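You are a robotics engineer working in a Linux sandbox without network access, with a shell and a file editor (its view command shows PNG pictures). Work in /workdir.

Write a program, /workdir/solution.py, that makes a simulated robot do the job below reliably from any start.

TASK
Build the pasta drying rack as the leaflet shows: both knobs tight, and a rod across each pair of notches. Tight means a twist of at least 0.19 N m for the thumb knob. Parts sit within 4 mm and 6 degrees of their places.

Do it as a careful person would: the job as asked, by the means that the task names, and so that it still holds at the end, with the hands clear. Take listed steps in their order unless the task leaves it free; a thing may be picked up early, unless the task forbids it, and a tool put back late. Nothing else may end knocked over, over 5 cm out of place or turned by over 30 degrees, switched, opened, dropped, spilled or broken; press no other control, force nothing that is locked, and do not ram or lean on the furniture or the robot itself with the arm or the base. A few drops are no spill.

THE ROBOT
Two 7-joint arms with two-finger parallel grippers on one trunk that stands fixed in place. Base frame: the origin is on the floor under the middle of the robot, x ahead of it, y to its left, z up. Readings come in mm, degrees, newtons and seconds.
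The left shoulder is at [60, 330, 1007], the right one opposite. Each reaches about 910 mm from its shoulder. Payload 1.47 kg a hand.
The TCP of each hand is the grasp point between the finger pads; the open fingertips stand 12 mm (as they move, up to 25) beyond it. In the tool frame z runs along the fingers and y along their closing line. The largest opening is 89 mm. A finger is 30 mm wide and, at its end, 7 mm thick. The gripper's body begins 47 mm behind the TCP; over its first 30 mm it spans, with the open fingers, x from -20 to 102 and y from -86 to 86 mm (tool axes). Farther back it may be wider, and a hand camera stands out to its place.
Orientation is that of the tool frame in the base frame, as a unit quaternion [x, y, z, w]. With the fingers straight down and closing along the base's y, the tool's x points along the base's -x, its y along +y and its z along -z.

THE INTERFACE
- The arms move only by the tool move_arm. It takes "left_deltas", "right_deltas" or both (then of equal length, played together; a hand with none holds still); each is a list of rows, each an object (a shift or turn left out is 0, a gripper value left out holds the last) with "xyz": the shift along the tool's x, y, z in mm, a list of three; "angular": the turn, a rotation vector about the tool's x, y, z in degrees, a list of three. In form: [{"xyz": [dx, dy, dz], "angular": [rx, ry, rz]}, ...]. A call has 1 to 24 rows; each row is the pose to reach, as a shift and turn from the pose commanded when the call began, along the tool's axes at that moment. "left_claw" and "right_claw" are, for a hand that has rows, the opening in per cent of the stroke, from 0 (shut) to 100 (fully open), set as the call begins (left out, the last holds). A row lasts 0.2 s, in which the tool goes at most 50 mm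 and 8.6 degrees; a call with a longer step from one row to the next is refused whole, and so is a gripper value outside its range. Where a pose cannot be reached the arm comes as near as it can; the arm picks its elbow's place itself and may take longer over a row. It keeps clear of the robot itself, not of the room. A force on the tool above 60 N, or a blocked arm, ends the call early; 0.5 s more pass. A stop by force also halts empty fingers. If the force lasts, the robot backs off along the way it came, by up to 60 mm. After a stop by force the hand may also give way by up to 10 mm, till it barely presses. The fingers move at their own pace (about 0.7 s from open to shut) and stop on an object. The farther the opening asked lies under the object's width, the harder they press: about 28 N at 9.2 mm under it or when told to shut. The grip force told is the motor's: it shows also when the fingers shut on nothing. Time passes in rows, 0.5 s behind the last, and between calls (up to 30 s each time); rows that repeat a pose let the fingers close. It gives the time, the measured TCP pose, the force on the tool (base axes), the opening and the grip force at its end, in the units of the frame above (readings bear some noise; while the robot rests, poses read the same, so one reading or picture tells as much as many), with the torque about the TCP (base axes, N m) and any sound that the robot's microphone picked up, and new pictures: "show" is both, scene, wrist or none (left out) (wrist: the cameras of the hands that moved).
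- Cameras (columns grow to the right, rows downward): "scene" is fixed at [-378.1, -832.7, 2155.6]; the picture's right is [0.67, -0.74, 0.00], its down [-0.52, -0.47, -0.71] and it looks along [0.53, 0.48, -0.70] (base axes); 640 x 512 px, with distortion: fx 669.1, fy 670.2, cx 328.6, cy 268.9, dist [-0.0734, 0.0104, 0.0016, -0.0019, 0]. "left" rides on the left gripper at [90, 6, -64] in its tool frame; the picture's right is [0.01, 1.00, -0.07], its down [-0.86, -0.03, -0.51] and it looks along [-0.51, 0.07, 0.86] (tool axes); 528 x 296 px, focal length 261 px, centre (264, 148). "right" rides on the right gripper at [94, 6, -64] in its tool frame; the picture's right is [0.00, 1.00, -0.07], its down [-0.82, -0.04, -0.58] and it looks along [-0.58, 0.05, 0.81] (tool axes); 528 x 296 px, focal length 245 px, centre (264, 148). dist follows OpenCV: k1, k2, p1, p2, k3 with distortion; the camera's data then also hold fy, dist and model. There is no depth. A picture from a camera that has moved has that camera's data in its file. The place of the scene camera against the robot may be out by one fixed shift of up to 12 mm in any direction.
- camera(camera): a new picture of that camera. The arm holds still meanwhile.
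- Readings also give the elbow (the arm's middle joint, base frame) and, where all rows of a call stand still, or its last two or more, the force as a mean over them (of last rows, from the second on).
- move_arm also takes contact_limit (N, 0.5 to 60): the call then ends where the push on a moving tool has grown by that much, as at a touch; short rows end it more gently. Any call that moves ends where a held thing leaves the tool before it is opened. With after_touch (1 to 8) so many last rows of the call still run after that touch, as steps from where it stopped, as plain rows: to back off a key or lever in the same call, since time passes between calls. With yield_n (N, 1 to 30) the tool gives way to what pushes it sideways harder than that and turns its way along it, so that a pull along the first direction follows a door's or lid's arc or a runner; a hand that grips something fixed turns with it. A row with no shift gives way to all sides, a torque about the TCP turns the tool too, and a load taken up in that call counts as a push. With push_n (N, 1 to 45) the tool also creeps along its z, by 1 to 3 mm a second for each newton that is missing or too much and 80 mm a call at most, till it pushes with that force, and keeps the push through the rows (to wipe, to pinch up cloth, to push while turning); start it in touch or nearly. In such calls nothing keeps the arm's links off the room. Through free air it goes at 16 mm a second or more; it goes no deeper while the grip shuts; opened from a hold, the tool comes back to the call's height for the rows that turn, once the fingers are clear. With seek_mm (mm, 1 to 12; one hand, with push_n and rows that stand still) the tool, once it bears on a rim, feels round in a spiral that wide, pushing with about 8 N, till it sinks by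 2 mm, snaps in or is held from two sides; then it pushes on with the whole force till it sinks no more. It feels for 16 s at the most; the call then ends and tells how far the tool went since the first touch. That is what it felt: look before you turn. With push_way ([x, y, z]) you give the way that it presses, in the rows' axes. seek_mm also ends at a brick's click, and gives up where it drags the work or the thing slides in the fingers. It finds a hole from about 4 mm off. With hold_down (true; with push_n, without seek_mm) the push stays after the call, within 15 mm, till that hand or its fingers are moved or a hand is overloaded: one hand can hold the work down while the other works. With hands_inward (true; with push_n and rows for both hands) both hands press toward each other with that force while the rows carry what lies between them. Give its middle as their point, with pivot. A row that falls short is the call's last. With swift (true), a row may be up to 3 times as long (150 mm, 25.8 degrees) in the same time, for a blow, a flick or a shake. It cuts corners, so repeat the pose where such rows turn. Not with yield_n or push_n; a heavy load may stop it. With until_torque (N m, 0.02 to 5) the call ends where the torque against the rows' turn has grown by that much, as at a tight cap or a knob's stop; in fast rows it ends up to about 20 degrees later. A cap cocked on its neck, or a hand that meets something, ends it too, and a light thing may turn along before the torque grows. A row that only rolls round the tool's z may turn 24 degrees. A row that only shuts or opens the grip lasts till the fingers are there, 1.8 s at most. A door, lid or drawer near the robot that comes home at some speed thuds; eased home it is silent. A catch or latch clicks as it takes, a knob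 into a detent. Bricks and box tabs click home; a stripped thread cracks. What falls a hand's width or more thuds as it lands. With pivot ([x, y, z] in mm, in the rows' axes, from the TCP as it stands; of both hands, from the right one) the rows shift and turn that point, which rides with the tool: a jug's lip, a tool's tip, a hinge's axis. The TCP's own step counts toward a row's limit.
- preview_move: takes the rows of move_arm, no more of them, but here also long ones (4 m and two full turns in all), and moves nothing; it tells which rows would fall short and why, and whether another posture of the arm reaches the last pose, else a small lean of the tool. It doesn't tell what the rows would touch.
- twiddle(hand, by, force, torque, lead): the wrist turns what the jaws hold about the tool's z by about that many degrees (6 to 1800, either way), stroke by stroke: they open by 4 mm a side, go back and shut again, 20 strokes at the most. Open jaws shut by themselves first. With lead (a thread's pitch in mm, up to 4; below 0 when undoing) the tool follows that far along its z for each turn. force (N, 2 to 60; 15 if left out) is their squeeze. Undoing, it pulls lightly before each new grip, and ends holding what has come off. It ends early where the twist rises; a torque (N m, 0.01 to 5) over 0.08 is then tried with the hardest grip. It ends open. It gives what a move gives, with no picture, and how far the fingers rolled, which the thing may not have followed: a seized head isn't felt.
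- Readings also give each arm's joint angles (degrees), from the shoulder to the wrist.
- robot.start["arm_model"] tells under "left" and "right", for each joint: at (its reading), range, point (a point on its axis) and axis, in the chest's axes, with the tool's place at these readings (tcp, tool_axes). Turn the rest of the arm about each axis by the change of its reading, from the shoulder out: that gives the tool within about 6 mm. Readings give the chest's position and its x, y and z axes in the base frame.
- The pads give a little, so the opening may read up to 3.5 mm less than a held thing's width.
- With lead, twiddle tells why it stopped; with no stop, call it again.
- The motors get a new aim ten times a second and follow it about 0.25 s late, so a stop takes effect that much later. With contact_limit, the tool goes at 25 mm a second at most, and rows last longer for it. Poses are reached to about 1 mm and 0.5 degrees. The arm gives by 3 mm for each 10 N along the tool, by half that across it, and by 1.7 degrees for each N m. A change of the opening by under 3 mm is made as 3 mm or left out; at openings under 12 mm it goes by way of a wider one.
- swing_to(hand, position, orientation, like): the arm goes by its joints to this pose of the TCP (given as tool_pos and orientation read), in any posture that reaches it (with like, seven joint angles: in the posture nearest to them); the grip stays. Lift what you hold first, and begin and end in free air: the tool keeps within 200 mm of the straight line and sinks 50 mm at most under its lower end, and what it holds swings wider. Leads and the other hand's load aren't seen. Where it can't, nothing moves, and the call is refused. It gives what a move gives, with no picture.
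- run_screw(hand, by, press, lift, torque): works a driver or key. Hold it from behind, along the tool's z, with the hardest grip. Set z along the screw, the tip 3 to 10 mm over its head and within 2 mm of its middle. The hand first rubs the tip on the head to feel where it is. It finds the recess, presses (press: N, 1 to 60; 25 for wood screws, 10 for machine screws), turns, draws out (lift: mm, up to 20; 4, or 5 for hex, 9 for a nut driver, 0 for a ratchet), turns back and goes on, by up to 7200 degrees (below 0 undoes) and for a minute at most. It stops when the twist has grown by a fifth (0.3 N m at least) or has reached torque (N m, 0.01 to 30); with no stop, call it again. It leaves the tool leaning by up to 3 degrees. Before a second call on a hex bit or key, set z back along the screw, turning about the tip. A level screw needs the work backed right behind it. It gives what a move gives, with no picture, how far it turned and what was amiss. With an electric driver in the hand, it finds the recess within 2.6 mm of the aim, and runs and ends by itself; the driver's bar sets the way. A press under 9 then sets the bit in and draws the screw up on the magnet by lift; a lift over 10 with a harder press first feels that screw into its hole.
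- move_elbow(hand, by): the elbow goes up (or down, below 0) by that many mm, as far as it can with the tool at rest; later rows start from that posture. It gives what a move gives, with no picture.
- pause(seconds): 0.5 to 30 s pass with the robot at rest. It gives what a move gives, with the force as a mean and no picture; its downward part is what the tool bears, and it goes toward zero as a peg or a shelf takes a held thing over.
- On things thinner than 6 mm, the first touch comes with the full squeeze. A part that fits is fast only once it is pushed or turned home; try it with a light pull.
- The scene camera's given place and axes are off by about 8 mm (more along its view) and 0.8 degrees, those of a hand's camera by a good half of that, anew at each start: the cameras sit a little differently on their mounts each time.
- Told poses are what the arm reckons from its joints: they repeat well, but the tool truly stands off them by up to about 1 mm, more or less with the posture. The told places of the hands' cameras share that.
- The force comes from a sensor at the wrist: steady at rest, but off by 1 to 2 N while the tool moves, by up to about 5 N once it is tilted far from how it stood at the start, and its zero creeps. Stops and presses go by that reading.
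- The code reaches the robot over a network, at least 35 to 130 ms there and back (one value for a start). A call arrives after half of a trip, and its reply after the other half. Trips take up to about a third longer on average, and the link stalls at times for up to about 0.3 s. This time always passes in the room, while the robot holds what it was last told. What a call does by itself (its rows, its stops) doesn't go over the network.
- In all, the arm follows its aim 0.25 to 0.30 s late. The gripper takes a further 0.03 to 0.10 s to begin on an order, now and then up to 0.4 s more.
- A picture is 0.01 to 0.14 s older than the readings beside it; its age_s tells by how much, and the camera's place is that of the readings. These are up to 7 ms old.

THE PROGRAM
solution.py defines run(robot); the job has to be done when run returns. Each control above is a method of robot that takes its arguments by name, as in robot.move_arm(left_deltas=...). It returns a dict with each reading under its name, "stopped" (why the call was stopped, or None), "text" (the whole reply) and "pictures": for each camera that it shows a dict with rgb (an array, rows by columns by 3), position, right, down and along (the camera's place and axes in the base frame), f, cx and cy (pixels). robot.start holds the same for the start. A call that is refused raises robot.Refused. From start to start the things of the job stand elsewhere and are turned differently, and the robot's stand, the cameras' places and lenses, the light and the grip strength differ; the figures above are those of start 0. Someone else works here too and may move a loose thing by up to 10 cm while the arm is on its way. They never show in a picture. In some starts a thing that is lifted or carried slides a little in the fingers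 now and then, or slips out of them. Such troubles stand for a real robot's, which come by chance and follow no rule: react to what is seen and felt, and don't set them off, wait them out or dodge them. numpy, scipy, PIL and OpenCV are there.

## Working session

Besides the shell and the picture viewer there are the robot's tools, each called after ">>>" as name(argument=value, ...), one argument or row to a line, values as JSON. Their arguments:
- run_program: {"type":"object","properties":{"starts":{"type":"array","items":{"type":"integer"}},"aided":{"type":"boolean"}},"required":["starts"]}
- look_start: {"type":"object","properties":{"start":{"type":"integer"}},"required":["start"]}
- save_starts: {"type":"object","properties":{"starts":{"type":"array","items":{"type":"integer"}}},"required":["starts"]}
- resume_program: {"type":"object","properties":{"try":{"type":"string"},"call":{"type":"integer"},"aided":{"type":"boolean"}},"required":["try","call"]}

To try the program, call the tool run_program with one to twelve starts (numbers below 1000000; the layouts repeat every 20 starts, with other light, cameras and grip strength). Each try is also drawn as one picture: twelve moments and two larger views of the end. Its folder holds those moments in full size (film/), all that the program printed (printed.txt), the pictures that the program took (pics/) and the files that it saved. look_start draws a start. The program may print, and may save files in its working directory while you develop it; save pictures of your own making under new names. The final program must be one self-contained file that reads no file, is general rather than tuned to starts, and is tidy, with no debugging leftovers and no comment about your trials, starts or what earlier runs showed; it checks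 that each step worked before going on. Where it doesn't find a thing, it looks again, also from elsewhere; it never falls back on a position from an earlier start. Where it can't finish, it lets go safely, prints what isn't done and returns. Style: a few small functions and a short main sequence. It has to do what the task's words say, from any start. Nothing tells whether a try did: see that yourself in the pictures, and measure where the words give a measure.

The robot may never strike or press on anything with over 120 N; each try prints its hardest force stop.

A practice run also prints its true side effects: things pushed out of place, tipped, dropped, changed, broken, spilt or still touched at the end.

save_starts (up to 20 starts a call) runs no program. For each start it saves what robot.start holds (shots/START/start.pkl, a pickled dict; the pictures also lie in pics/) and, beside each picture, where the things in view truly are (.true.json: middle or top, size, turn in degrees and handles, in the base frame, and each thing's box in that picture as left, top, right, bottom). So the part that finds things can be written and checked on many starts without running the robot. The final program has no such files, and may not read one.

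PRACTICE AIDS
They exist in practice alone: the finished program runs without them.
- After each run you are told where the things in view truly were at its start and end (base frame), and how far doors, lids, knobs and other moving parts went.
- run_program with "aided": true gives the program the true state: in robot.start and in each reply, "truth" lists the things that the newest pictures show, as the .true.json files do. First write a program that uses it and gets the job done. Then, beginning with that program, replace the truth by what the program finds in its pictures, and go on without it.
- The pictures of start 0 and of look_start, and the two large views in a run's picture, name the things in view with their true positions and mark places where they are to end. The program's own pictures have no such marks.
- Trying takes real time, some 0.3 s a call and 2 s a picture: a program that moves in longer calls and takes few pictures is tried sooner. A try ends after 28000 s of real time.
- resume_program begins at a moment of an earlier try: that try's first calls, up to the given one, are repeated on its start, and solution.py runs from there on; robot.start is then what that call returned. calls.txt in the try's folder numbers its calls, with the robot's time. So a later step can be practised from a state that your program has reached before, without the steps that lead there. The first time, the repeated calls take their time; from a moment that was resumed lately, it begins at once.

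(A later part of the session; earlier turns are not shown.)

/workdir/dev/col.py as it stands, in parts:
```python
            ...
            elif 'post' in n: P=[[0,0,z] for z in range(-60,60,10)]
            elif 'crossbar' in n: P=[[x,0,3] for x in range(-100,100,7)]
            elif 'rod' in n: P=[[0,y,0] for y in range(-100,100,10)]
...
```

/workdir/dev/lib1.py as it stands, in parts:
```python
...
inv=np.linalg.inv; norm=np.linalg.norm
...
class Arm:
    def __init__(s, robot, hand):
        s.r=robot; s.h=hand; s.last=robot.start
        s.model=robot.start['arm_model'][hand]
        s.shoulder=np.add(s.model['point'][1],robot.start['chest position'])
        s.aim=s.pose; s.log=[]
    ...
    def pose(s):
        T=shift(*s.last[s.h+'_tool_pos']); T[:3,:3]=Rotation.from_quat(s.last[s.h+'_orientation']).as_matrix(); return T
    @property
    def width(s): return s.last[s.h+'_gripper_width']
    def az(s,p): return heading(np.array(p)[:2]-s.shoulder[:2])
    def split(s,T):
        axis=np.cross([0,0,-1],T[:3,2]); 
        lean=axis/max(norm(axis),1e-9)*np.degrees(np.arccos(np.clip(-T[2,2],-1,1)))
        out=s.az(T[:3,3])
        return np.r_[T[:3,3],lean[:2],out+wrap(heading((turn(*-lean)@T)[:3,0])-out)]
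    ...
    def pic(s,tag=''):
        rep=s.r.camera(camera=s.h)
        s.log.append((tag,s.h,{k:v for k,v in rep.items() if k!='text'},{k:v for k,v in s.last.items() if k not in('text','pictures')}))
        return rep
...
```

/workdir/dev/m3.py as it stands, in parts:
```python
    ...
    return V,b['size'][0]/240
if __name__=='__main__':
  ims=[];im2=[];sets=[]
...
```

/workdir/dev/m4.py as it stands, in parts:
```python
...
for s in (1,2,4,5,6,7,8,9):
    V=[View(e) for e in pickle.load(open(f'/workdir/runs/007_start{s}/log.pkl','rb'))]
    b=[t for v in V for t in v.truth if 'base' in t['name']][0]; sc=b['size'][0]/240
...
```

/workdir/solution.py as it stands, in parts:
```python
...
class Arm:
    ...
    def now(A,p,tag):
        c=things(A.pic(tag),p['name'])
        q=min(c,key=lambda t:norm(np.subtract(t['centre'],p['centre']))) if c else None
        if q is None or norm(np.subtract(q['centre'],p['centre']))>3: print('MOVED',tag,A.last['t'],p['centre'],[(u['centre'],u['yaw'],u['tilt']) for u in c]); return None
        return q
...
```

View /workdir/dev/a.png

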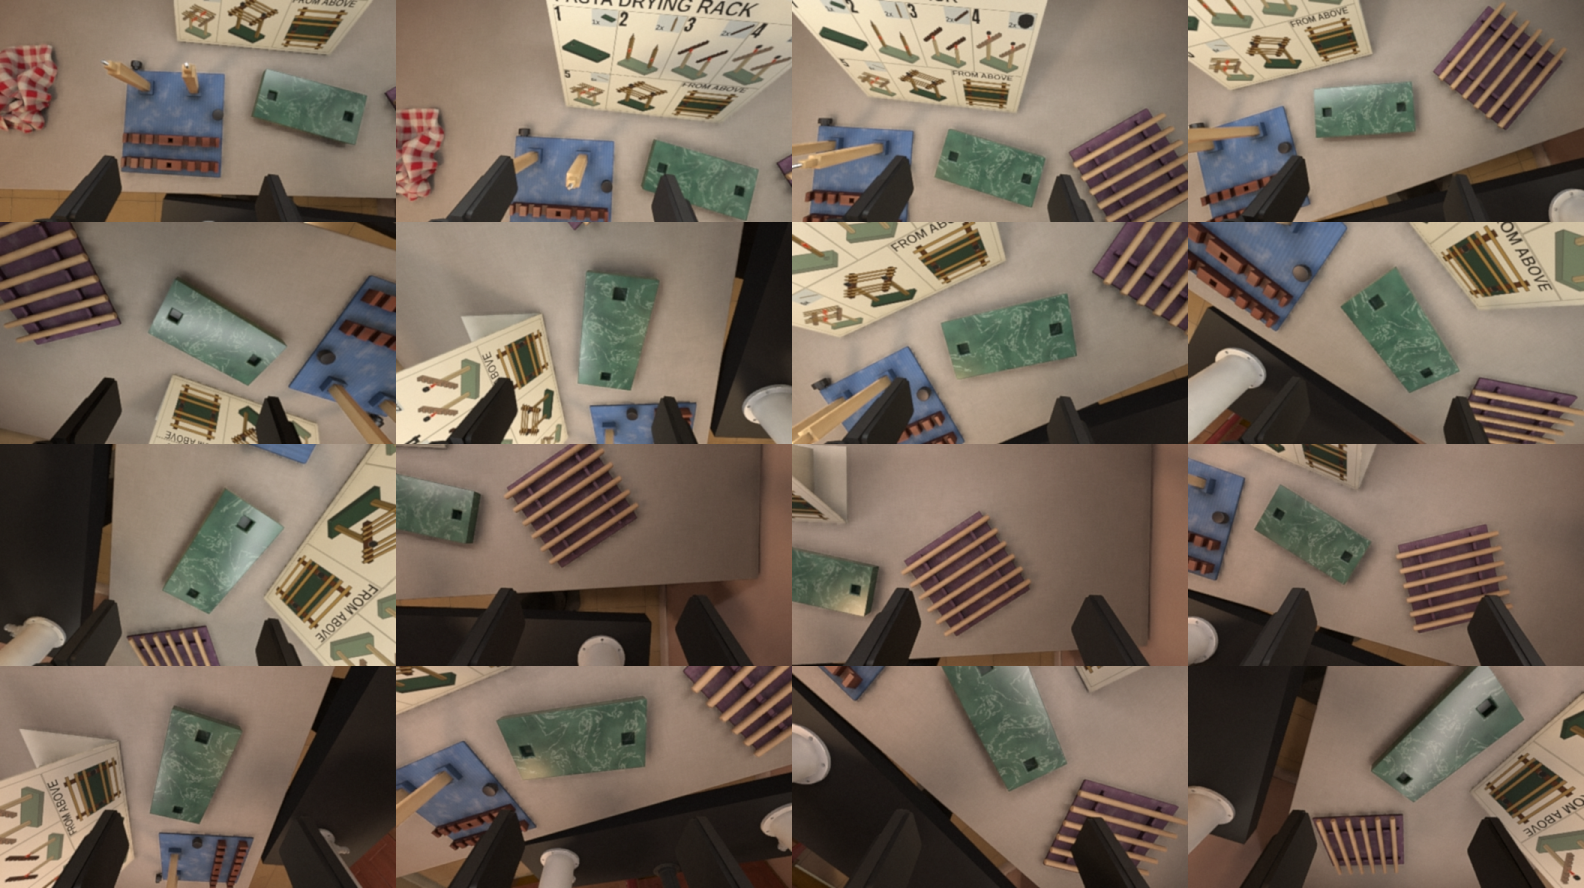

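View /workdir/start0/pics/000_scene.png

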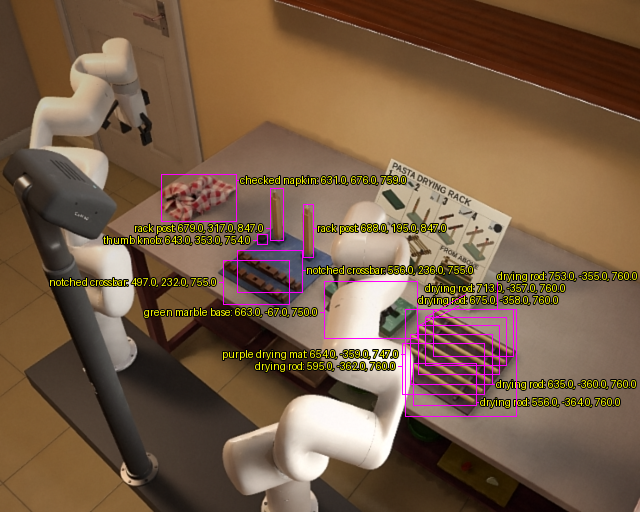

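```bash
cd /workdir/dev
cat > p1_vision.py <<'E'
"""Builds the pasta drying rack: posts, crossbars, thumb knobs, then rods.

The parts are found with the hand cameras, by colour first and then by fitting their edges.
Lengths are in mm and angles in degrees. A pose is a 4x4 matrix in the base frame; that of a
part includes the size of the kit. A box is the matrix that maps the cube of +-1 onto it.
"""
from itertools import combinations, product

import cv2
import numpy as np
from numpy.linalg import inv, norm
from scipy.sparse.csgraph import dijkstra
from scipy.spatial import ConvexHull
from scipy.spatial.transform import Rotation


class Setback(Exception):
    """A step did not work out; the job goes on from what is known now."""


# ---------------------------------------------------------------- geometry

CUBE = np.array(list(product((-1., 1.), repeat=3)))
CUBE_FACES = np.c_[np.r_[np.eye(3), -np.eye(3)], -np.ones(6)]


def shift(x=0., y=0., z=0.):
    pose = np.eye(4)
    pose[:3, 3] = x, y, z
    return pose


def turn(x=0., y=0., z=0.):
    pose = np.eye(4)
    pose[:3, :3] = cv2.Rodrigues(np.radians([x, y, z], dtype=float))[0]
    return pose


def nudge(x):
    return shift(*x[:3]) @ turn(*x[3:6])


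def grow(factor):
    return np.diag([factor, factor, factor, 1.])


def about(pose, change):
    """The pose after a change made at its own origin, along the base frame's axes."""
    return shift(*pose[:3, 3]) @ change @ shift(*-pose[:3, 3]) @ pose


def rigid(pose):
    return pose @ grow(1 / norm(pose[:3, 0]))


def rotvec(pose):
    return Rotation.from_matrix(rigid(pose)[:3, :3]).as_rotvec(degrees=True)


def apply(pose, points):
    return np.asarray(points) @ pose[:3, :3].T + pose[:3, 3]


def distance(a, b):
    return norm(a[:3, 3] - b[:3, 3])


def box(*spans):
    """A box from three spans, each a length about the middle or a pair of limits."""
    low, high = np.array([(-s / 2, s / 2) if np.isscalar(s) else s for s in spans]).T
    return shift(*(low + high) / 2) @ np.diag([*(high - low) / 2, 1])


def block(*spans):
    return apply(box(*spans), CUBE)


def drum(diameter, *heights):
    return np.array([apply(turn(z=angle), [diameter / 2, 0, z])
                     for angle in range(0, 360, 15) for z in heights])


def hidden(eye, points, solids):
    """Which points lie behind or in any of the convex solids, each given by its face planes."""
    near = (solids @ np.r_[eye, 1])[..., None] + .05
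    far = solids @ np.c_[points, np.ones(len(points))].T + .05
    crossing = near / (near - far + 1e-12)
    enter = np.where(near > 0, np.where(far < 0, crossing, 2), 0).max(1)
    leave = np.where((near < 0) & (far > 0), crossing, 1).min(1)
    return (enter < leave).any(0)


# ---------------------------------------------------------------- the kit

class Shape:
    """A union of convex solids, with sample points along its edges."""

    def __init__(self, *solids, pitch=3):
        hulls = [ConvexHull(corners) for corners in solids]
        faces = [np.unique(hull.equations.round(5), axis=0) for hull in hulls]
        self.faces = np.array([np.resize(f, (max(map(len, faces)), 4)) for f in faces])
        self.corners = np.concatenate(solids)
        self.box = box(*zip(self.corners.min(0), self.corners.max(0)))
        edges = np.array([row for hull in hulls for row in self.sample_edges(hull, pitch)])
        depth = (self.faces[..., :3] @ edges[:, 0].T + self.faces[..., 3:]).max(1)
        self.edges = edges[(depth < .01).sum(0) < 2].transpose(1, 0, 2)

    @staticmethod
    def sample_edges(hull, pitch):
        for i, neighbours in enumerate(hull.neighbors):
            for j in neighbours[neighbours > i]:
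                normals = hull.equations[[i, j], :3]
                if normals[0] @ normals[1] < .9999:
                    a, b = hull.points[np.intersect1d(*hull.simplices[[i, j]])]
                    count = int(norm(b - a) / pitch) + 1
                    for k in range(count):
                        yield a + (b - a) * (k + .5) / count, (b - a) / norm(b - a), *normals

    def outline(self, eye):
        """Points and directions of the rims and creases that show from there."""
        points, along, first, second = self.edges
        faces_first, faces_second = (((eye - points) * n).sum(1) > 0 for n in (first, second))
        shown = (faces_first != faces_second) | (faces_first & ((first * second).sum(1) < .75))
        shown[shown] = ~hidden(eye, points[shown], self.faces)
        return points[shown], along[shown]


class Kind:
    """A sort of part.

    colour: limits of log red/green, log green/blue and log brightness, against the table's.
    rests: poses over the table in which to look for it.
    guises: turns that its patch of colour does not tell apart.
    twins: turns that leave it the same.
    """

    def __init__(self, name, count, shape, colour, rests, guises, twins):
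        self.name, self.count, self.shape, self.colour = name, count, shape, np.float32(colour)
        self.rests, self.guises, self.twins = rests, guises, twins


def spins(step, end=360):
    return [turn(z=angle) for angle in range(0, end, step)]


def rolls(step):
    return [turn(x=angle) for angle in range(0, 360, step)]


NOTCHES = (-100, -68, -36, 36, 68, 100)
TEETH = np.reshape([-116, *(y + side for y in NOTCHES for side in (-6.6, 6.6)), 116], (-1, 2))
WOOD = (.04, .26), (.08, .55), (-.5, 1)

BASE = Kind('base', 1, Shape(block(240, 120, (0, 28)), pitch=6),
            ((-.6, -.13), (-.13, .2), (-1.2, .6)), [shift()], [shift()], spins(180))
POST = Kind('post', 2, Shape(block(20, 20, (-158, 12)), block(11, 11, (12, 33)), drum(6, 33, 45)),
            WOOD, [shift(z=166), shift(z=14) @ turn(y=90)],
            spins(30, 90) + [turn(x=180)], spins(90))
BAR = Kind('crossbar', 2,
           Shape(block(22, 232, (-11, -1)), *(block(22, span, (-1, 11)) for span in TEETH)),
           ((.25, .8), (-.1, .45), (-1.5, 0)), [shift(z=17)],
           [turn(y=angle) for angle in range(0, 360, 90)], spins(180))
KNOB = Kind('knob', 2, Shape(drum(28, -6, 6), drum(18, -14, -6), pitch=2),
            ((-.14, .06), (-.2, .04), (-3, -.45)), [shift(z=20)],
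            rolls(180) + [spin @ turn(x=90) for spin in spins(30)], spins(15))
ROD = Kind('rod', 6, Shape(apply(turn(y=90), drum(12, -120, 120))),
           WOOD, [shift(z=24), shift(z=10), shift(z=203)], [shift()],
           [spin @ roll for spin in spins(180) for roll in rolls(15)])


class Part:
    def __init__(self, kind, pose):
        self.kind, self.pose = kind, pose

    @property
    def box(self):
        return self.pose @ self.kind.shape.box

    @property
    def bottom(self):
        return apply(self.pose, self.kind.shape.corners)[:, 2].min()


# ---------------------------------------------------------------- vision

def camera_pose(picture):
    pose = shift(*picture['position'])
    axes = np.c_[picture['right'], picture['down'], picture['along']]
    pose[:3, :3] = Rotation.from_matrix(axes).as_matrix()
    return pose


class Camera:
    """What is learnt of a hand camera: the error of its told pose, and the table's colour in it."""
    error = np.eye(4)
    grey = None


class View:
    """A picture from a hand camera, with the boxes of what the hand put in its way."""

    def __init__(self, picture, camera, screens):
        self.image = cv2.GaussianBlur(np.float32(picture['rgb']), (0, 0), .7)
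        self.size = np.array(self.image.shape[1::-1])
        self.lens = np.array([[picture['f'], 0, picture['cx'] - .5],
                              [0, picture['f'], picture['cy'] - .5], [0, 0, 1]])
        self.told, self.camera, self.screens = camera_pose(picture), camera, list(screens)

    @property
    def pose(self):
        return self.told @ self.camera.error

    def pixels(self, points):
        """Where points, given in the camera's frame, show."""
        return points @ self.lens[:2].T / np.maximum(points[:, 2:], 1)

    def unscreened(self):
        mask = np.ones(self.image.shape[:2], np.float32)
        for screen in self.screens:
            corners = self.pixels(apply(inv(self.pose) @ screen, CUBE))
            cv2.fillConvexPoly(mask, cv2.convexHull(np.int32(corners)), 0)
        return mask

    def likeness(self, kind):
        """How well each pixel has that kind's colour, from 0 to 1."""
        red, green, blue = np.log((self.image + 8) / (self.camera.grey + 8)).transpose(2, 0, 1)
        traits = np.dstack([red - green, green - blue, (red + green + blue) / 3])
        excess = (traits - traits.clip(*kind.colour.T)) / np.float32([.04, .05, .12])
        return np.exp(-(excess ** 2).sum(2))

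    def rectify(self, image, plane, size):
        """The image as it lies on a plane, whose pose takes map cells to the base frame."""
        warp = self.lens @ (inv(self.pose) @ plane)[:3, [0, 1, 3]]
        return cv2.warpPerspective(image, warp, size, flags=cv2.INTER_LINEAR | cv2.WARP_INVERSE_MAP)

    def match_edges(self, shape, pose, boxes, reach):
        """For each outline point in sight: the nearest edge in the picture, its normal and weight."""
        to_camera = inv(self.pose) @ pose
        points, along = shape.outline(inv(to_camera)[:3, 3])
        at, ahead = (self.pixels(apply(to_camera, p)) for p in (points, points + along / 2))
        keep = ((at > reach + 3) & (at < self.size - reach - 4)).all(1)
        keep[keep] = ~hidden(self.pose[:3, 3], apply(pose, points[keep]),
                             CUBE_FACES @ inv(np.array(self.screens + boxes)))
        points, at, along = points[keep], at[keep], (ahead - at)[keep]
        if not len(points):
            return points, at, along, np.zeros(0)
        along /= norm(along, axis=1, keepdims=True) + 1e-9
        normal = along[:, ::-1] * [1, -1]
        steps = np.arange(-reach - 1, reach + 1.1, .5)
        lines = at[:, None] + normal[:, None] * steps[:, None]
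        profile = np.mean([cv2.remap(self.image, np.float32(lines + along[:, None] * k), None,
                                     cv2.INTER_CUBIC) for k in (-1, 0, 1)], 0).clip(1)
        offset, strength = steepest(profile, steps, reach)
        return points, at + normal * offset[:, None], normal, np.clip(strength / 10, 0, 1)


def steepest(profiles, steps, reach):
    """Place and height of the steepest colour step in each profile, favouring the middle."""
    level = profiles.mean((1, 2), keepdims=True)
    light = (profiles / level) ** 2.2 * level / 2.2
    slope = norm(light[:, 2:] - light[:, :-2], axis=2)
    before, here, after, steps = slope[:, :-2], slope[:, 1:-1], slope[:, 2:], steps[2:-2]
    score = np.where((here >= before) & (here > after), here * np.exp(-(steps / reach) ** 2), 0)
    place = steps + (after - before) / np.maximum(2 * here - before - after, 1e-3) / 4
    best = np.arange(len(score)), score.argmax(1)
    return place[best].clip(-reach, reach), score[best]


def fit_edges(shape, views, boxes, posed, spread, reaches=(8, 6, 4, 3, 2, 2)):
    """Finds the x with which posed(x, view) lays the shape on the edges in all the views.

    spread is how far each entry of x is expected to be from 0. Also gives the share of the
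    outline in sight that then lies on an edge, and the number of points in sight.
    """
    spread = np.array(spread, float)
    x = np.zeros(len(spread))

    def misses(x):
        return np.concatenate([
            ((view.pixels(apply(inv(view.pose) @ posed(x, view), points)) - at) * normal).sum(1)
            for view, (points, at, normal, _) in matches])

    for reach in reaches:
        matches = [(v, v.match_edges(shape, posed(x, v), boxes, reach)) for v in views]
        matches = [(view, match) for view, match in matches if len(match[0])]
        if not matches:
            return x, 0., 0
        strength = np.concatenate([match[3] for _, match in matches])
        miss = misses(x)
        slopes = np.array([(misses(x + e / 1000) - miss) * 1000 for e in np.diag(spread)])
        step = np.zeros(len(x))
        for _ in range(5):
            weighted = slopes * strength / (1 + ((miss + step @ slopes) * 4 / reach) ** 2)
            step = -np.linalg.solve(weighted @ slopes.T + np.eye(len(x)), weighted @ miss + x / spread)
        x = x + step * spread
    return x, np.mean((strength > .3) & (abs(miss + step @ slopes) < 1)), len(miss)


def fit_pose(kind, pose, views, boxes, spread=(4, 4, 2, 2, 2, 4), **options):
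    """The pose near this one that suits the views best, its share of edges and the points in sight."""
    x, share, count = fit_edges(kind.shape, views, boxes,
                                lambda x, view: about(pose, nudge(x) @ grow(1 + x[6])),
                                (*spread, .01), **options)
    return about(pose, nudge(x)), share, count


CELL = 2.5
MAP, MAP_SIZE = shift(120, -700) @ grow(CELL), (340, 580)


def colour_map(layers, heights):
    """The mean, over the views and these heights, of a likeness laid out on the table's map."""
    total = sum(view.rectify(layer, shift(z=z) @ MAP, MAP_SIZE) for view, layer in layers for z in heights)
    return total[..., 0] / (total[..., 1] + .3 * len(heights))


def footprint(length, width, yaw):
    """A filter for a rectangle that stands out from its surroundings."""
    half = int(np.hypot(length, width) / 2 / CELL) + 6
    y, x = np.mgrid[-half:half + 1, -half:half + 1] * CELL
    local = np.dstack([x, y]) @ turn(z=yaw)[:2, :2]
    outside = (abs(local) - [length / 2, width / 2]).max(2)
    body, rim = outside < 0, (outside > 3) & (outside < 11)
    return np.float32(body / body.sum() - rim / rim.sum())


def patches(kind, views, table):
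    """Rough poses at which the kind's colour and size show, with their scores, the best first."""
    layers = [(v, np.dstack([v.likeness(kind) * mask, mask])) for v in views for mask in [v.unscreened()]]
    scores, poses = [], []
    for rest in kind.rests:
        corners = apply(table @ rest, kind.shape.corners)
        low, high = corners.min(0), corners.max(0)
        length, width, height = high - low
        seen = colour_map(layers, np.linspace(low[2], high[2], int(height / 20) + 3)[1:-1])
        for yaw in range(0, 180, 3 if max(length, width) > 50 else 180):
            scores.append(cv2.filter2D(seen, -1, footprint(length, width, yaw)))
            poses.append(turn(z=yaw) @ shift(*-(low + high)[:2] / 2) @ table @ rest)
    best, which = np.max(scores, 0), np.argmax(scores, 0)
    peaks = np.argwhere((best == cv2.dilate(best, np.ones((13, 13)))) & (best > .12))
    found = [(best[row, col], shift(*apply(MAP, [col, row, 0])) @ poses[which[row, col]])
             for row, col in peaks]
    return sorted(found, key=lambda item: -item[0])
E
cat > old.py <<'E'
from p1_vision import *
import pickle,time
np.set_printoptions(precision=2,suppress=True,linewidth=200)
def tip(w): return np.sqrt(55**2-(w/2-9)**2)-30
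def fingers(w):
    t=tip(w)
    return [s@b for s in spins(180) for b in (box(34,(w/2-1,w/2+9),(t-10,t+2)),box(34,(w/2-1,w/2+16),(t-40,t-10)),box(40,(w/2-1,w/2+28),(t-60,t-40)))]
def load(s):
    cams={'left':Camera(),'right':Camera()};V=[]
    for tag,h,rep,last in pickle.load(open(f'/workdir/runs/007_start{s}/log.pkl','rb')):
        T=shift(*last[h+'_tool_pos']); T[:3,:3]=Rotation.from_quat(last[h+'_orientation']).as_matrix()
        v=View(rep['pictures'][h],cams[h],[T@b for b in fingers(last[h+'_gripper_width'])]); v.tag,v.hand,v.truth,v.tool,v.width=tag,h,rep['truth'],T,last[h+'_gripper_width']; v.rgb=rep['pictures'][h]['rgb']; V.append(v)
    return V,cams
def uniq(V,name):
    o=[]
    for v in V:
        for t in v.truth:
            if name in t['name'] and all(norm(np.subtract(t['centre'],u['centre']))>10 for u in o): o.append(t)
    return o
def calibrate(views,pose,reaches=(16,12,10,8,6,4,3,2,2)):
    x,share,n=fit_edges(BASE.shape,views,[],lambda x,v: v.pose@inv(v.pose@nudge(x))@pose@shift(*x[6:9])@turn(z=x[9])@grow(1+x[10]),[4,4,7,.6,.6,.6,10,10,10,3,.05],reaches)
    views[0].camera.error=views[0].camera.error@nudge(x)
    return pose@shift(*x[6:9])@turn(z=x[9])@grow(1+x[10]),share
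def setup(s,verbose=False):
    V,cams=load(s); S=V[:17]
    for h in cams: cams[h].grey=np.median([v.image[:200] for v in S if v.hand==h and v.tag=='survey'],(0,1,2))
    c=patches(BASE,S[:4],shift(z=740)); B=c[0][1]; b=uniq(S,'base')[0]
    e0=(B[:2,3]-b['centre'][:2])
    B,q=calibrate(S[:9],B); B2,q2=calibrate(S[9:],B)
    if verbose: print(s,'base',[round(float(k[0]),2) for k in c[:2]],e0,'->',apply(B,[0,0,14])-b['centre'],apply(B2,[0,0,14])-b['centre'],round(q,2),round(q2,2))
    return V,S,B
if __name__=='__main__':
  for s in (1,2,4,5,6,7,8,9):
    V,S,B=setup(s,True)
    table=shift(z=B[2,3])@grow(norm(B[:3,0]))
    for k in (POST,BAR,KNOB,ROD):
        t0=time.time(); c=patches(k,S,table); T=uniq(S,k.name); o=''
        for sc,P in c[:k.count+4]:
            d=min(norm((P@k.shape.box)[:3,3]-t['centre']) for t in T)
            o+=' %.2f'%sc+('(%d)'%d if d<25 else '[x]')
        print('  ',k.name,o,'%.1fs'%(time.time()-t0))
E
python3 old.py
```

```text
1 base [0.45, 0.43] [-16.5   0.5] -> [-1.22  0.45 -3.01] [ 0.34  0.8  -2.26] 0.93 0.84
   post  0.60[x] 0.59[x] 0.58[x] 0.58[x] 0.57[x] 0.56[x] 0.9s
   crossbar  0.79(5) 0.77(4) 0.19[x] 0.19[x] 0.16[x] 0.15[x] 0.6s
   knob  0.70(8) 0.69(6) 0.36[x] 0.33[x] 0.32[x] 0.32[x] 0.2s
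   rod  0.86(4) 0.85(1) 0.85(1) 0.83(3) 0.80(1) 0.76(2) 0.33[x] 0.33[x] 0.33[x] 0.33[x] 2.0s
2 base [0.49, 0.46] [-3. 16.] -> [ 0.25 -0.27  0.51] [ 0.37  0.04 -0.26] 0.81 0.9
   post  0.55[x] 0.53[x] 0.53[x] 0.53[x] 0.53[x] 0.53[x] 1.0s
   crossbar  0.74(2) 0.66(2) 0.6s
   knob  0.73(3) 0.54(5) 0.43[x] 0.33[x] 0.30[x] 0.29[x] 0.2s
   rod  0.91(2) 0.91(2) 0.90(0) 0.90(0) 0.89(4) 0.86(1) 0.33[x] 0.29[x] 0.28[x] 0.27[x] 1.8s
4 base [0.75, 0.32] [-2.5 -7. ] -> [-0.66  0.83  0.16] [-1.46  0.79  2.02] 0.94 0.95
   post  0.58[x] 0.58[x] 0.57[x] 0.57[x] 0.57[x] 0.57[x] 0.9s
   crossbar  0.69(4) 0.68(8) 0.18[x] 0.18[x] 0.18[x] 0.16[x] 0.6s
   knob  0.69(5) 0.58(4) 0.46[x] 0.45[x] 0.36[x] 0.35[x] 0.1s
   rod  0.90(2) 0.90(2) 0.89(2) 0.89(2) 0.89(2) 0.88(1) 0.42[x] 0.42[x] 0.38[x] 0.37[x] 1.7s
5 base [0.83, 0.36] [-1.5 -5.5] -> [-0.98 -0.32 -0.3 ] [-0.61 -0.11  0.03] 0.92 0.93
   post  0.65[x] 0.64[x] 0.64[x] 0.64[x] 0.63[x] 0.63[x] 0.9s
   crossbar  0.75(3) 0.72(3) 0.29[x] 0.29[x] 0.29[x] 0.29[x] 0.6s
   knob  0.63(2) 0.47[x] 0.46(2) 0.46[x] 0.45[x] 0.31[x] 0.1s
   rod  0.94(2) 0.92(2) 0.90(1) 0.88(3) 0.87(2) 0.79(2) 0.20[x] 0.19[x] 0.19[x] 0.18[x] 1.7s
6 base [0.74, 0.31] [ 2.  -1.5] -> [ 1.38 -0.62 -0.57] [-0.28 -0.75 -0.52] 0.94 0.91
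   post  0.50(3) 0.47(2) 0.24[x] 0.24[x] 0.23[x] 0.23[x] 0.9s
   crossbar  0.78(3) 0.78(2) 0.34[x] 0.19[x] 0.18[x] 0.17[x] 0.6s
   knob  0.71(5) 0.71(6) 0.32[x] 0.32[x] 0.27[x] 0.24[x] 0.1s
   rod  0.36(2) 0.35(2) 0.35(3) 0.34(2) 0.34(1) 0.32(7) 0.26[x] 0.25[x] 0.25[x] 0.24[x] 1.9s
7 base [0.43, 0.4] [-15.   11.5] -> [-0.52  0.34 -0.81] [-0.08  0.34  1.17] 0.93 0.93
   post  0.47(1) 0.45[x] 0.43(1) 0.38[x] 0.38[x] 0.38[x] 1.1s
   crossbar  0.70(3) 0.69(4) 0.6s
   knob  0.59(5) 0.42(2) 0.40[x] 0.39[x] 0.37[x] 0.30[x] 0.2s
   rod  0.66(2) 0.65(1) 0.65(0) 0.64(2) 0.64(5) 0.64(2) 0.41[x] 0.39[x] 0.38[x] 0.38[x] 1.8s
8 base [0.65, 0.32] [-6.  -0.5] -> [-0.53 -0.29 -0.83] [-0.97 -0.49 -0.47] 0.92 0.89
   post  0.65[x] 0.65[x] 0.65[x] 0.64[x] 0.63[x] 0.63[x] 1.0s
   crossbar  0.82(3) 0.80(3) 0.19[x] 0.18[x] 0.17[x] 0.15[x] 0.6s
   knob  0.75(3) 0.71(7) 0.31[x] 0.25[x] 0.22[x] 0.21[x] 0.2s
   rod  0.91(1) 0.90(1) 0.90(1) 0.89(1) 0.88(4) 0.88(3) 0.42[x] 0.41[x] 0.41[x] 0.41[x] 1.8s
9 base [0.52, 0.5] [-9.  5.] -> [-0.21 -0.62  0.55] [ 0.11 -0.62 -0.57] 0.92 0.95
   post  0.63[x] 0.63[x] 0.63[x] 0.62[x] 0.62[x] 0.62[x] 1.1s
   crossbar  0.80(3) 0.75(2) 0.16[x] 0.15[x] 0.14[x] 0.14[x] 0.6s
   knob  0.66(3) 0.62(6) 0.35[x] 0.34[x] 0.33[x] 0.33[x] 0.2s
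   rod  0.87(1) 0.87(2) 0.87(2) 0.86(2) 0.85(2) 0.84(3) 0.35[x] 0.35[x] 0.34[x] 0.34[x] 1.9s
```

```bash
cd /workdir/dev && cat > t1.py <<'E'
from old import *
ims=[]
for s in (1,2,6,7,9,5):
    V,S,B=setup(s)
    z=B[2,3]
    def m(k,hs,S=S):
        layers=[(v,np.dstack([v.likeness(k)*mask,mask])) for v in S for mask in [v.unscreened()]]
        return colour_map(layers,[z+h for h in hs])
    a=np.dstack([m(KNOB,[16]),m(BASE,[14],S[:4]),m(ROD,[24])])
    ims.append((a[::-1,::-1].transpose(1,0,2)*255).astype(np.uint8))
    for h in ('left','right'):
        vs=[v for v in S if v.hand==h]; o=''
        def tr(pts):
            c=[]
            for v in vs:
                uv=v.pixels(apply(inv(v.pose),pts)); k=((uv>0)&(uv<v.size-1)).all(1); uv=uv[k].round().astype(int); mk=v.unscreened()[uv[:,1],uv[:,0]]>0; c.append(v.image[uv[:,1],uv[:,0]][mk])
            c=np.concatenate(c)
            if len(c)<5: return '-'
            r,g,b=np.log((c+8)/(vs[0].camera.grey+8)).T; return ' '.join('%.2f'%x for x in np.median(np.c_[r-g,g-b,(r+g+b)/3],0))
        ring=apply(B,[[x,y,0] for x in np.linspace(-120,120,12) for y in(-85,85)]); top=apply(B,[[x,y,28] for x in np.linspace(-70,70,12) for y in(-40,0,40)])
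        print(s,h[0],vs[0].camera.grey.round(),'ring',tr(ring),'| base',tr(top),'| rod',tr(np.array([t['centre'] for t in uniq(S,'rod')])),'| post',tr(np.array([np.add(t['centre'],[0,0,d]) for t in uniq(S,'post') for d in(-40,0,40)])),'| knob',tr(np.array([np.add(t['centre'],[d,0,2]) for t in uniq(S,'knob') for d in(-4,0,4)])))
cv2.imwrite('a.png',cv2.resize(np.vstack([np.hstack(ims[:3]),np.hstack(ims[3:])]),None,fx=.8,fy=.8,interpolation=cv2.INTER_AREA))
E
python3 t1.py
```

```text
1 l [124. 105.  97.] ring -0.01 -0.02 0.27 | base -0.32 0.06 -0.14 | rod 0.04 0.24 0.20 | post 0.13 0.16 0.08 | knob -0.07 -0.09 -0.64
1 r [124. 107.  90.] ring -0.02 -0.05 0.16 | base -0.35 0.08 -0.23 | rod 0.06 0.25 0.22 | post - | knob -0.06 -0.11 -0.89
2 l [152. 134. 119.] ring -0.03 -0.00 0.05 | base -0.33 0.07 -0.28 | rod 0.09 0.18 -0.06 | post 0.10 0.24 -0.07 | knob -0.04 -0.05 -0.65
2 r [124. 102.  87.] ring -0.04 -0.03 0.19 | base -0.28 0.02 -0.13 | rod 0.08 0.14 0.22 | post - | knob -0.05 -0.04 -0.56
6 l [145. 146. 130.] ring -0.03 -0.01 0.09 | base -0.27 0.05 -0.31 | rod 0.16 0.03 0.10 | post 0.21 0.13 0.07 | knob -0.03 -0.17 -0.68
6 r [125. 123.  98.] ring -0.03 0.00 0.21 | base -0.29 0.08 -0.31 | rod 0.14 0.04 0.31 | post 0.19 0.15 0.06 | knob -0.00 -0.15 -0.78
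7 l [143. 122.  96.] ring -0.04 -0.02 0.10 | base -0.30 -0.06 -0.18 | rod 0.10 0.04 0.25 | post 0.17 0.34 -0.23 | knob -0.07 -0.20 -0.56
7 r [147. 130. 105.] ring -0.02 -0.01 0.05 | base -0.29 -0.06 -0.28 | rod 0.12 0.07 0.23 | post - | knob -0.02 -0.15 -0.77
9 l [136. 125. 109.] ring 0.00 -0.03 0.15 | base -0.25 0.02 -0.03 | rod 0.10 0.22 0.19 | post 0.13 0.26 0.04 | knob -0.06 -0.08 -0.59
9 r [132. 115. 101.] ring 0.01 -0.05 0.14 | base -0.26 0.00 -0.14 | rod 0.09 0.22 0.24 | post - | knob -0.04 -0.11 -0.78
5 l [200. 161. 140.] ring -0.03 -0.02 0.09 | base -0.33 0.11 -0.42 | rod 0.07 0.27 0.03 | post 0.09 0.25 -0.30 | knob -0.07 -0.06 -0.79
5 r [139. 122. 120.] ring -0.02 -0.01 0.24 | base -0.30 0.12 -0.32 | rod 0.08 0.30 0.16 | post 0.07 0.27 0.14 | knob -0.04 -0.05 -0.84
```

View /workdir/dev/a.png

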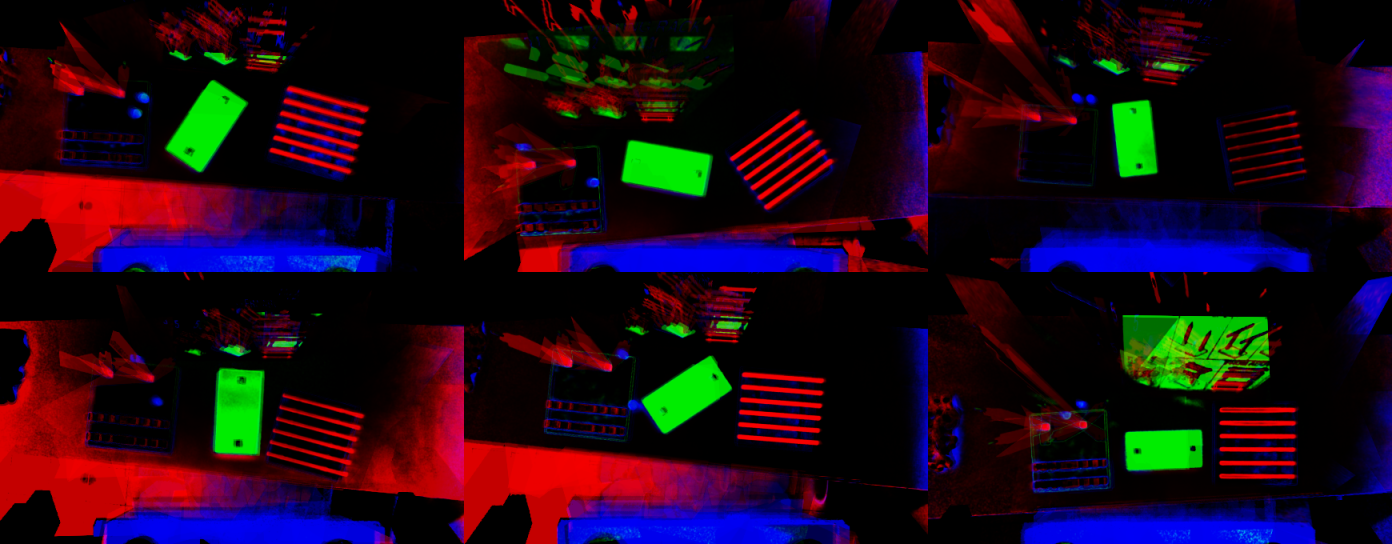

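```bash
cd /workdir/dev && python3 - <<'E'
s=open('p1_vision.py').read()
s=s.replace("""    outside = (abs(local) - [length / 2, width / 2]).max(2)
    body, rim = outside < 0, (outside > 3) & (outside < 11)
""","""    body = (abs(local) < [length / 2, width / 2]).all(2)
    rim = abs((abs(local) - [length * .56, width * .56]).max(2) - 6) < 4
""")
s=s.replace("traits = np.dstack([red - green, green - blue, (red + green + blue) / 3])","traits = np.dstack([red - blue, green - (red + blue) / 2, (red + green + blue) / 3])")
s=s.replace("np.float32([.04, .05, .12])","np.float32([.08, .04, .15])")
s=s.replace("limits of log red/green, log green/blue and log brightness, against the table's.","limits of its warmth, greenness and brightness, as log ratios to the table's.")
s=s.replace("WOOD = (.04, .26), (.08, .55), (-.5, 1)","WOOD = (.16, .8), (-.1, .2), (-.4, 1)")
s=s.replace("((-.6, -.13), (-.13, .2), (-1.2, .6))","((-.55, -.1), (.09, .5), (-1.2, .4))")
s=s.replace("((.25, .8), (-.1, .45), (-1.5, 0))","((.25, 1.2), (-.4, -.03), (-1.6, -.1))")
s=s.replace("((-.14, .06), (-.2, .04), (-3, -.45))","((-.27, .05), (-.1, .04), (-3, -.5))")
open('p1_vision.py','w').write(s)
E
cat > t2.py <<'E'
from old import *
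def colour(k,P,views):
    c=[]
    pts=apply(P@k.shape.box,np.r_[np.eye(3),-np.eye(3)]*.3)
    for v in views:
        uv=v.pixels(apply(inv(v.pose),pts)); uv=uv[((uv>0)&(uv<v.size-1)).all(1)].round().astype(int)
        if len(uv): c+=list(v.likeness(k)[uv[:,1],uv[:,0]][v.unscreened()[uv[:,1],uv[:,0]]>0])
    return np.mean(c)
for s in (1,2,4,5,6,7,8,9):
    V,S,B=setup(s,True)
    table=shift(z=B[2,3])@grow(norm(B[:3,0])); parts=[Part(BASE,B)]
    for k in (POST,BAR,ROD,KNOB):
        k.rests=k.rests[:1]
        t0=time.time(); c=patches(k,S,table); T=uniq(S,k.name); o=''
        for sc,P in c[:k.count+2]:
            C=shift(*k.shape.box[:3,3])
            R=[fit_pose(k,P@C@g@inv(C),S,[p.box for p in parts],(6,6,4,3,3,10)) for g in k.guises]
            R.sort(key=lambda r:-r[1]); P,q,n=R[0]
            t=min(T,key=lambda t:norm((P@k.shape.box)[:3,3]-t['centre'])); d=norm((P@k.shape.box)[:3,3]-t['centre'])
            o+=' | %.2f q%.2f c%.2f'%(sc,q,colour(k,P,S))+(' %.1f'%d if d<25 else ' X')
            if k is KNOB and d<25: o+=' T%d/%d q2 %.2f'%(np.degrees(np.arccos(rigid(P)[2,2].clip(-1,1))),t['tilt'],R[1][1])
            if k is POST and d<25: o+=' yaw %.1f'%((np.degrees(np.arctan2(P[1,0],P[0,0]))-t['yaw']+45)%90-45)
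            if k is BAR and d<25: o+=' up %.1f q2 %.2f'%(P[2,2],R[1][1])
            if d<25: parts.append(Part(k,P))
        if k is ROD: o='|'.join(o.split('|')[5:])
        print('  ',k.name[:4],o.replace('0.','.'),'%.0fs'%(time.time()-t0))
E
python3 t2.py
```

```text
1 base [0.81] [3.5 0.5] -> [-1.22  0.45 -3.  ] [ 0.34  0.8  -2.27] 0.93 0.84
   post  | .49 q.77 c1.00 3.4 yaw -.2 | .38 q.85 c1.00 1.8 yaw -.9 | .21 q.48 c.76 X | .17 q.67 cnan X 1s
   cros  | .85 q.78 c.86 1.5 up 1.1 q2 .74 | .83 q.86 c.84 2.2 up 1.1 q2 .86 | .18 q.41 c.01 X | .17 q.40 c.11 X 3s
   rod  .80 q.51 c1.00 4.9 | .76 q.53 c1.00 6.2 | .33 q.51 c.67 X | .28 q.45 c.59 X 2s
   knob  | .68 q.88 c.88 2.7 T1/0 q2 .73 | .66 q.81 c.79 2.8 T4/0 q2 .72 | .46 q.54 c.94 X | .44 q.41 c.99 X 3s
2 base [0.82, 0.12] [-8.  -1.5] -> [ 0.25 -0.27  0.54] [ 0.37  0.04 -0.29] 0.81 0.9
   post  | .50 q.84 c1.00 1.8 yaw -.5 | .37 q.71 c1.00 5.4 yaw -.3 | .20 q.06 c1.00 X | .19 q.02 cnan X 2s
   cros  | .81 q.77 c.91 1.5 up -.0 q2 .77 | .72 q.80 c.84 2.2 up -.0 q2 .77 | .42 q.58 c1.00 X | .41 q.34 c.90 X 2s
   rod  .88 q.76 c1.00 8.5 | .85 q.76 c1.00 7.3 | .38 q.02 c1.00 X | .38 q.03 c1.00 X 2s
   knob  | .69 q.86 c.89 1.6 T2/0 q2 .71 | .52 q.71 c.87 1.2 T87/86 q2 .70 | .41 q.40 c.95 X | .34 q.24 c.65 X 3s
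4 base [0.82, 0.16] [-2.5 -4.5] -> [-0.66  0.83  0.18] [-1.46  0.79  2.01] 0.94 0.95
   post  | .52 q.80 c.91 2.2 yaw .2 | .42 q.80 c.96 2.9 yaw 1.1 | .24 q.40 c1.00 X | .21 q.50 cnan X 1s
   cros  | .75 q.82 c.88 1.4 up 1.0 q2 .78 | .69 q.80 c.82 1.3 up 1.0 q2 .78 | .24 q.50 c.40 X | .23 q.42 c.49 X 2s
   rod  .88 q.72 c1.00 6.9 | .87 q.73 c1.00 7.9 | .43 q.07 c.99 X | .30 q.00 c1.00 X 2s
   knob  | .69 q.86 c.75 1.9 T8/7 q2 .79 | .67 q.84 c.94 1.5 T2/0 q2 .72 | .47 q.53 c1.00 X | .45 q.65 c.91 X 4s
5 base [0.86, 0.38] [-1.5 -5.5] -> [-0.98 -0.32 -0.3 ] [-0.61 -0.11  0.03] 0.92 0.93
   post  | .53 q.83 c.82 .8 yaw .1 | .51 q.76 c.73 .4 yaw .2 | .27 q.40 c.40 X | .25 q.71 c.22 X 2s
   cros  | .71 q.88 c.69 1.8 up 1.0 q2 .83 | .61 q.82 c.60 1.6 up 1.0 q2 .77 | .41 q.62 c1.00 X | .39 q.58 c.81 X 3s
   rod  .91 q.75 c1.00 7.2 | .87 q.79 c1.00 8.6 | .23 q.39 c.60 X | .23 q.00 cnan X 2s
   knob  | .64 q.77 c1.00 1.9 T85/86 q2 .76 | .48 q.65 c.96 X | .47 q.68 c.92 X | .46 q.83 c.62 2.4 T3/0 q2 .71 4s
6 base [0.73, 0.26] [ 2.  -6.5] -> [ 1.38 -0.62 -0.57] [-0.27 -0.71 -0.58] 0.94 0.91
   post  | .57 q.78 c.97 2.4 yaw -.7 | .53 q.81 c1.00 1.0 yaw -1.1 | .26 q.44 c.28 X | .26 q.38 c.26 X 2s
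   cros  | .82 q.81 c.93 3.4 up .9 q2 .79 | .81 q.80 c.88 3.7 up .9 q2 .76 | .40 q.14 c.32 X | .38 q.42 c.97 X 3s
   rod  .83 q.75 c.99 2.9 | .81 q.64 c.98 3.7 | .28 q.25 c1.00 X | .27 q.16 c.32 X 2s
   knob  | .70 q.80 c1.00 4.3 T2/0 q2 .74 | .70 q.82 c.99 3.6 T1/0 q2 .76 | .29 q.41 c.92 X | .26 q.58 c.63 X 4s
7 base [0.55, 0.33] [0.  1.5] -> [-0.52  0.35 -0.81] [-0.08  0.34  1.15] 0.93 0.94
   post  | .44 q.79 c.91 3.7 yaw .1 | .43 q.77 c1.00 1.7 yaw -.6 | .22 q.35 c.81 X | .20 q.47 c.33 X 2s
   cros  | .69 q.78 c.59 2.1 up 1.1 q2 .77 | .61 q.75 c.43 2.7 up 1.1 q2 .74 | .21 q.52 c.31 X | .21 q.52 c.02 X 3s
   rod  .84 q.72 c.93 8.4 | .82 q.69 c.93 7.7 | .33 q.00 c.95 X | .29 q.47 c.98 X 2s
   knob  | .61 q.84 c.90 2.3 T1/0 q2 .74 | .40 q.84 c.45 1.6 T89/86 q2 .84 | .39 q.43 c1.00 X | .38 q.53 c1.00 X 4s
8 base [0.72, 0.31] [-8.5 -0.5] -> [-0.53 -0.3  -0.89] [-0.97 -0.49 -0.49] 0.92 0.89
   post  | .50 q.82 c1.00 1.1 yaw -1.7 | .44 q.86 c1.00 9.0 yaw -.8 | .19 q.32 c.24 X | .19 q.29 c.18 X 2s
   cros  | .84 q.83 c.89 3.0 up 1.0 q2 .79 | .82 q.86 c.85 2.8 up 1.0 q2 .81 | .31 q.47 c.21 X | .30 q.40 c.50 X 4s
   rod  .90 q.80 c1.00 5.5 | .89 q.77 c1.00 3.9 | .24 q.13 c.61 X | .21 q.33 c.56 X 2s
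   knob  | .75 q.81 c1.00 6.1 T70/180 q2 .80 | .74 q.89 c.98 3.3 T3/0 q2 .72 | .29 q.36 c.72 X | .22 q.26 c.92 X 4s
9 base [0.82] [ 1.  -7.5] -> [-0.21 -0.62  0.55] [ 0.11 -0.62 -0.57] 0.92 0.95
   post  | .47 q.82 c1.00 8.1 yaw -.3 | .42 q.83 c1.00 1.9 yaw -.1 | .18 q.23 c.90 X | .18 q.43 c.18 X 2s
   cros  | .86 q.81 c.83 2.2 up 1.0 q2 .77 | .83 q.88 c.88 1.6 up 1.0 q2 .83 | .18 q.46 c.00 X | .16 q.59 c.18 X 3s
   rod  .86 q.79 c1.00 5.6 | .84 q.79 c1.00 8.9 | .27 q.61 c.06 X | .26 q.40 c.51 X 2s
   knob  | .64 q.90 c.78 1.8 T0/0 q2 .82 | .61 q.87 c.90 2.2 T5/6 q2 .71 | .36 q.43 c1.00 X | .34 q.60 c1.00 X 4s
numpy/_core/fromnumeric.py:3860: RuntimeWarning: Mean of empty slice.
  return _methods._mean(a, axis=axis, dtype=dtype,
numpy/_core/_methods.py:144: RuntimeWarning: invalid value encountered in scalar divide
  ret = ret.dtype.type(ret / rcount)
```

```bash
cd /workdir/dev && python3 - <<'E'
s=open('p1_vision.py').read()
s=s.replace("""    x, share, count = fit_edges(kind.shape, views, boxes,
                                lambda x, view: about(pose, nudge(x) @ grow(1 + x[6])),
                                (*spread, .01), **options)
""","""    x, share, count = fit_edges(kind.shape, views, boxes, lambda x, _: about(pose, nudge(x)), spread, **options)
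""")
open('p1_vision.py','w').write(s)
E
cat >> old.py <<'E'
def draw(v,items,sc=4,centre=None,r=(60,40),gam=.7,boxes=[]):
    im=cv2.resize((255*(v.image[:,:,::-1]/255)**gam).astype(np.uint8),None,fx=sc,fy=sc,interpolation=cv2.INTER_CUBIC)
    for k,P in items:
        p,at,n,w=v.match_edges(k.shape,P,boxes,2)
        for u,a,ww in zip(v.pixels(apply(inv(v.pose)@P,p)),at,w):
            cv2.circle(im,tuple(np.round((u+.5)*sc-.5).astype(int)),1 if sc>2 else 0,(0,255,0) if ww>.3 and norm(u-a)<1 else (255,0,255),-1)
    if centre is not None:
        c=(v.pixels(apply(inv(v.pose),[centre]))[0]+.5)*sc
        im=cv2.getRectSubPix(im,(int(2*r[0]*sc),int(2*r[1]*sc)),tuple(map(float,c)))
    return im
def tile(ims,cols,out='a.png'):
    H=max(i.shape[0] for i in ims);W=max(i.shape[1] for i in ims)
    ims=[np.pad(i,((0,H-i.shape[0]),(0,W-i.shape[1]),(0,0))) for i in ims]
    while len(ims)%cols: ims.append(ims[0]*0)
    cv2.imwrite(out,np.vstack([np.hstack(ims[r:r+cols]) for r in range(0,len(ims),cols)]))
E
cat > t2.py <<'E'
from old import *
E={};ims=[]
for s in (1,2,4,5,6,7,8,9):
    V,S,B=setup(s)
    table=shift(z=B[2,3])@grow(norm(B[:3,0])); parts=[Part(BASE,B)]
    for k in (POST,BAR,ROD):
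        k.rests=k.rests[:1]
        c=patches(k,S,table); T=uniq(S,k.name)
        for sc,P in c[:k.count]:
            C=shift(*k.shape.box[:3,3])
            R=[fit_pose(k,P@C@g@inv(C),S,[p.box for p in parts],(6,6,4,3,3,10)) for g in k.guises[:1 if k is BAR else 3]]
            R.sort(key=lambda r:-r[1]); P,q,n=R[0]
            t=min(T,key=lambda t:norm((P@k.shape.box)[:3,3]-t['centre'])); d=((P@k.shape.box)[:3,3]-t['centre'])@rigid(P)[:3,:3]
            E.setdefault(k.name,[]).append(np.r_[d,q]); parts.append(Part(k,P))
    if s in (1,6):
        for p,v in ((parts[1],S[0]),(parts[3],S[0]),(parts[5],S[10])): ims.append(draw(v,[(p.kind,p.pose)],3,p.box[:3,3],(85,50)))
for k,e in E.items(): print(k,np.mean(e,0),np.std(e,0),np.abs(e).max(0),np.min(e,0)[3])
tile(ims,3)
E
python3 t2.py
```

```text
post [ 0.31 -0.27  0.36  0.79] [0.96 0.54 4.82 0.04] [ 2.2   1.22 11.47  0.85] 0.7114178168130489
crossbar [-0.26  0.2  -1.5   0.82] [0.68 1.15 1.01 0.04] [1.53 2.09 3.35 0.88] 0.7551589514779699
rod [-0.64  0.23 -1.04  0.66] [1.36 0.7  1.51 0.06] [5.35 1.64 3.43 0.76] 0.5143212951432129
```

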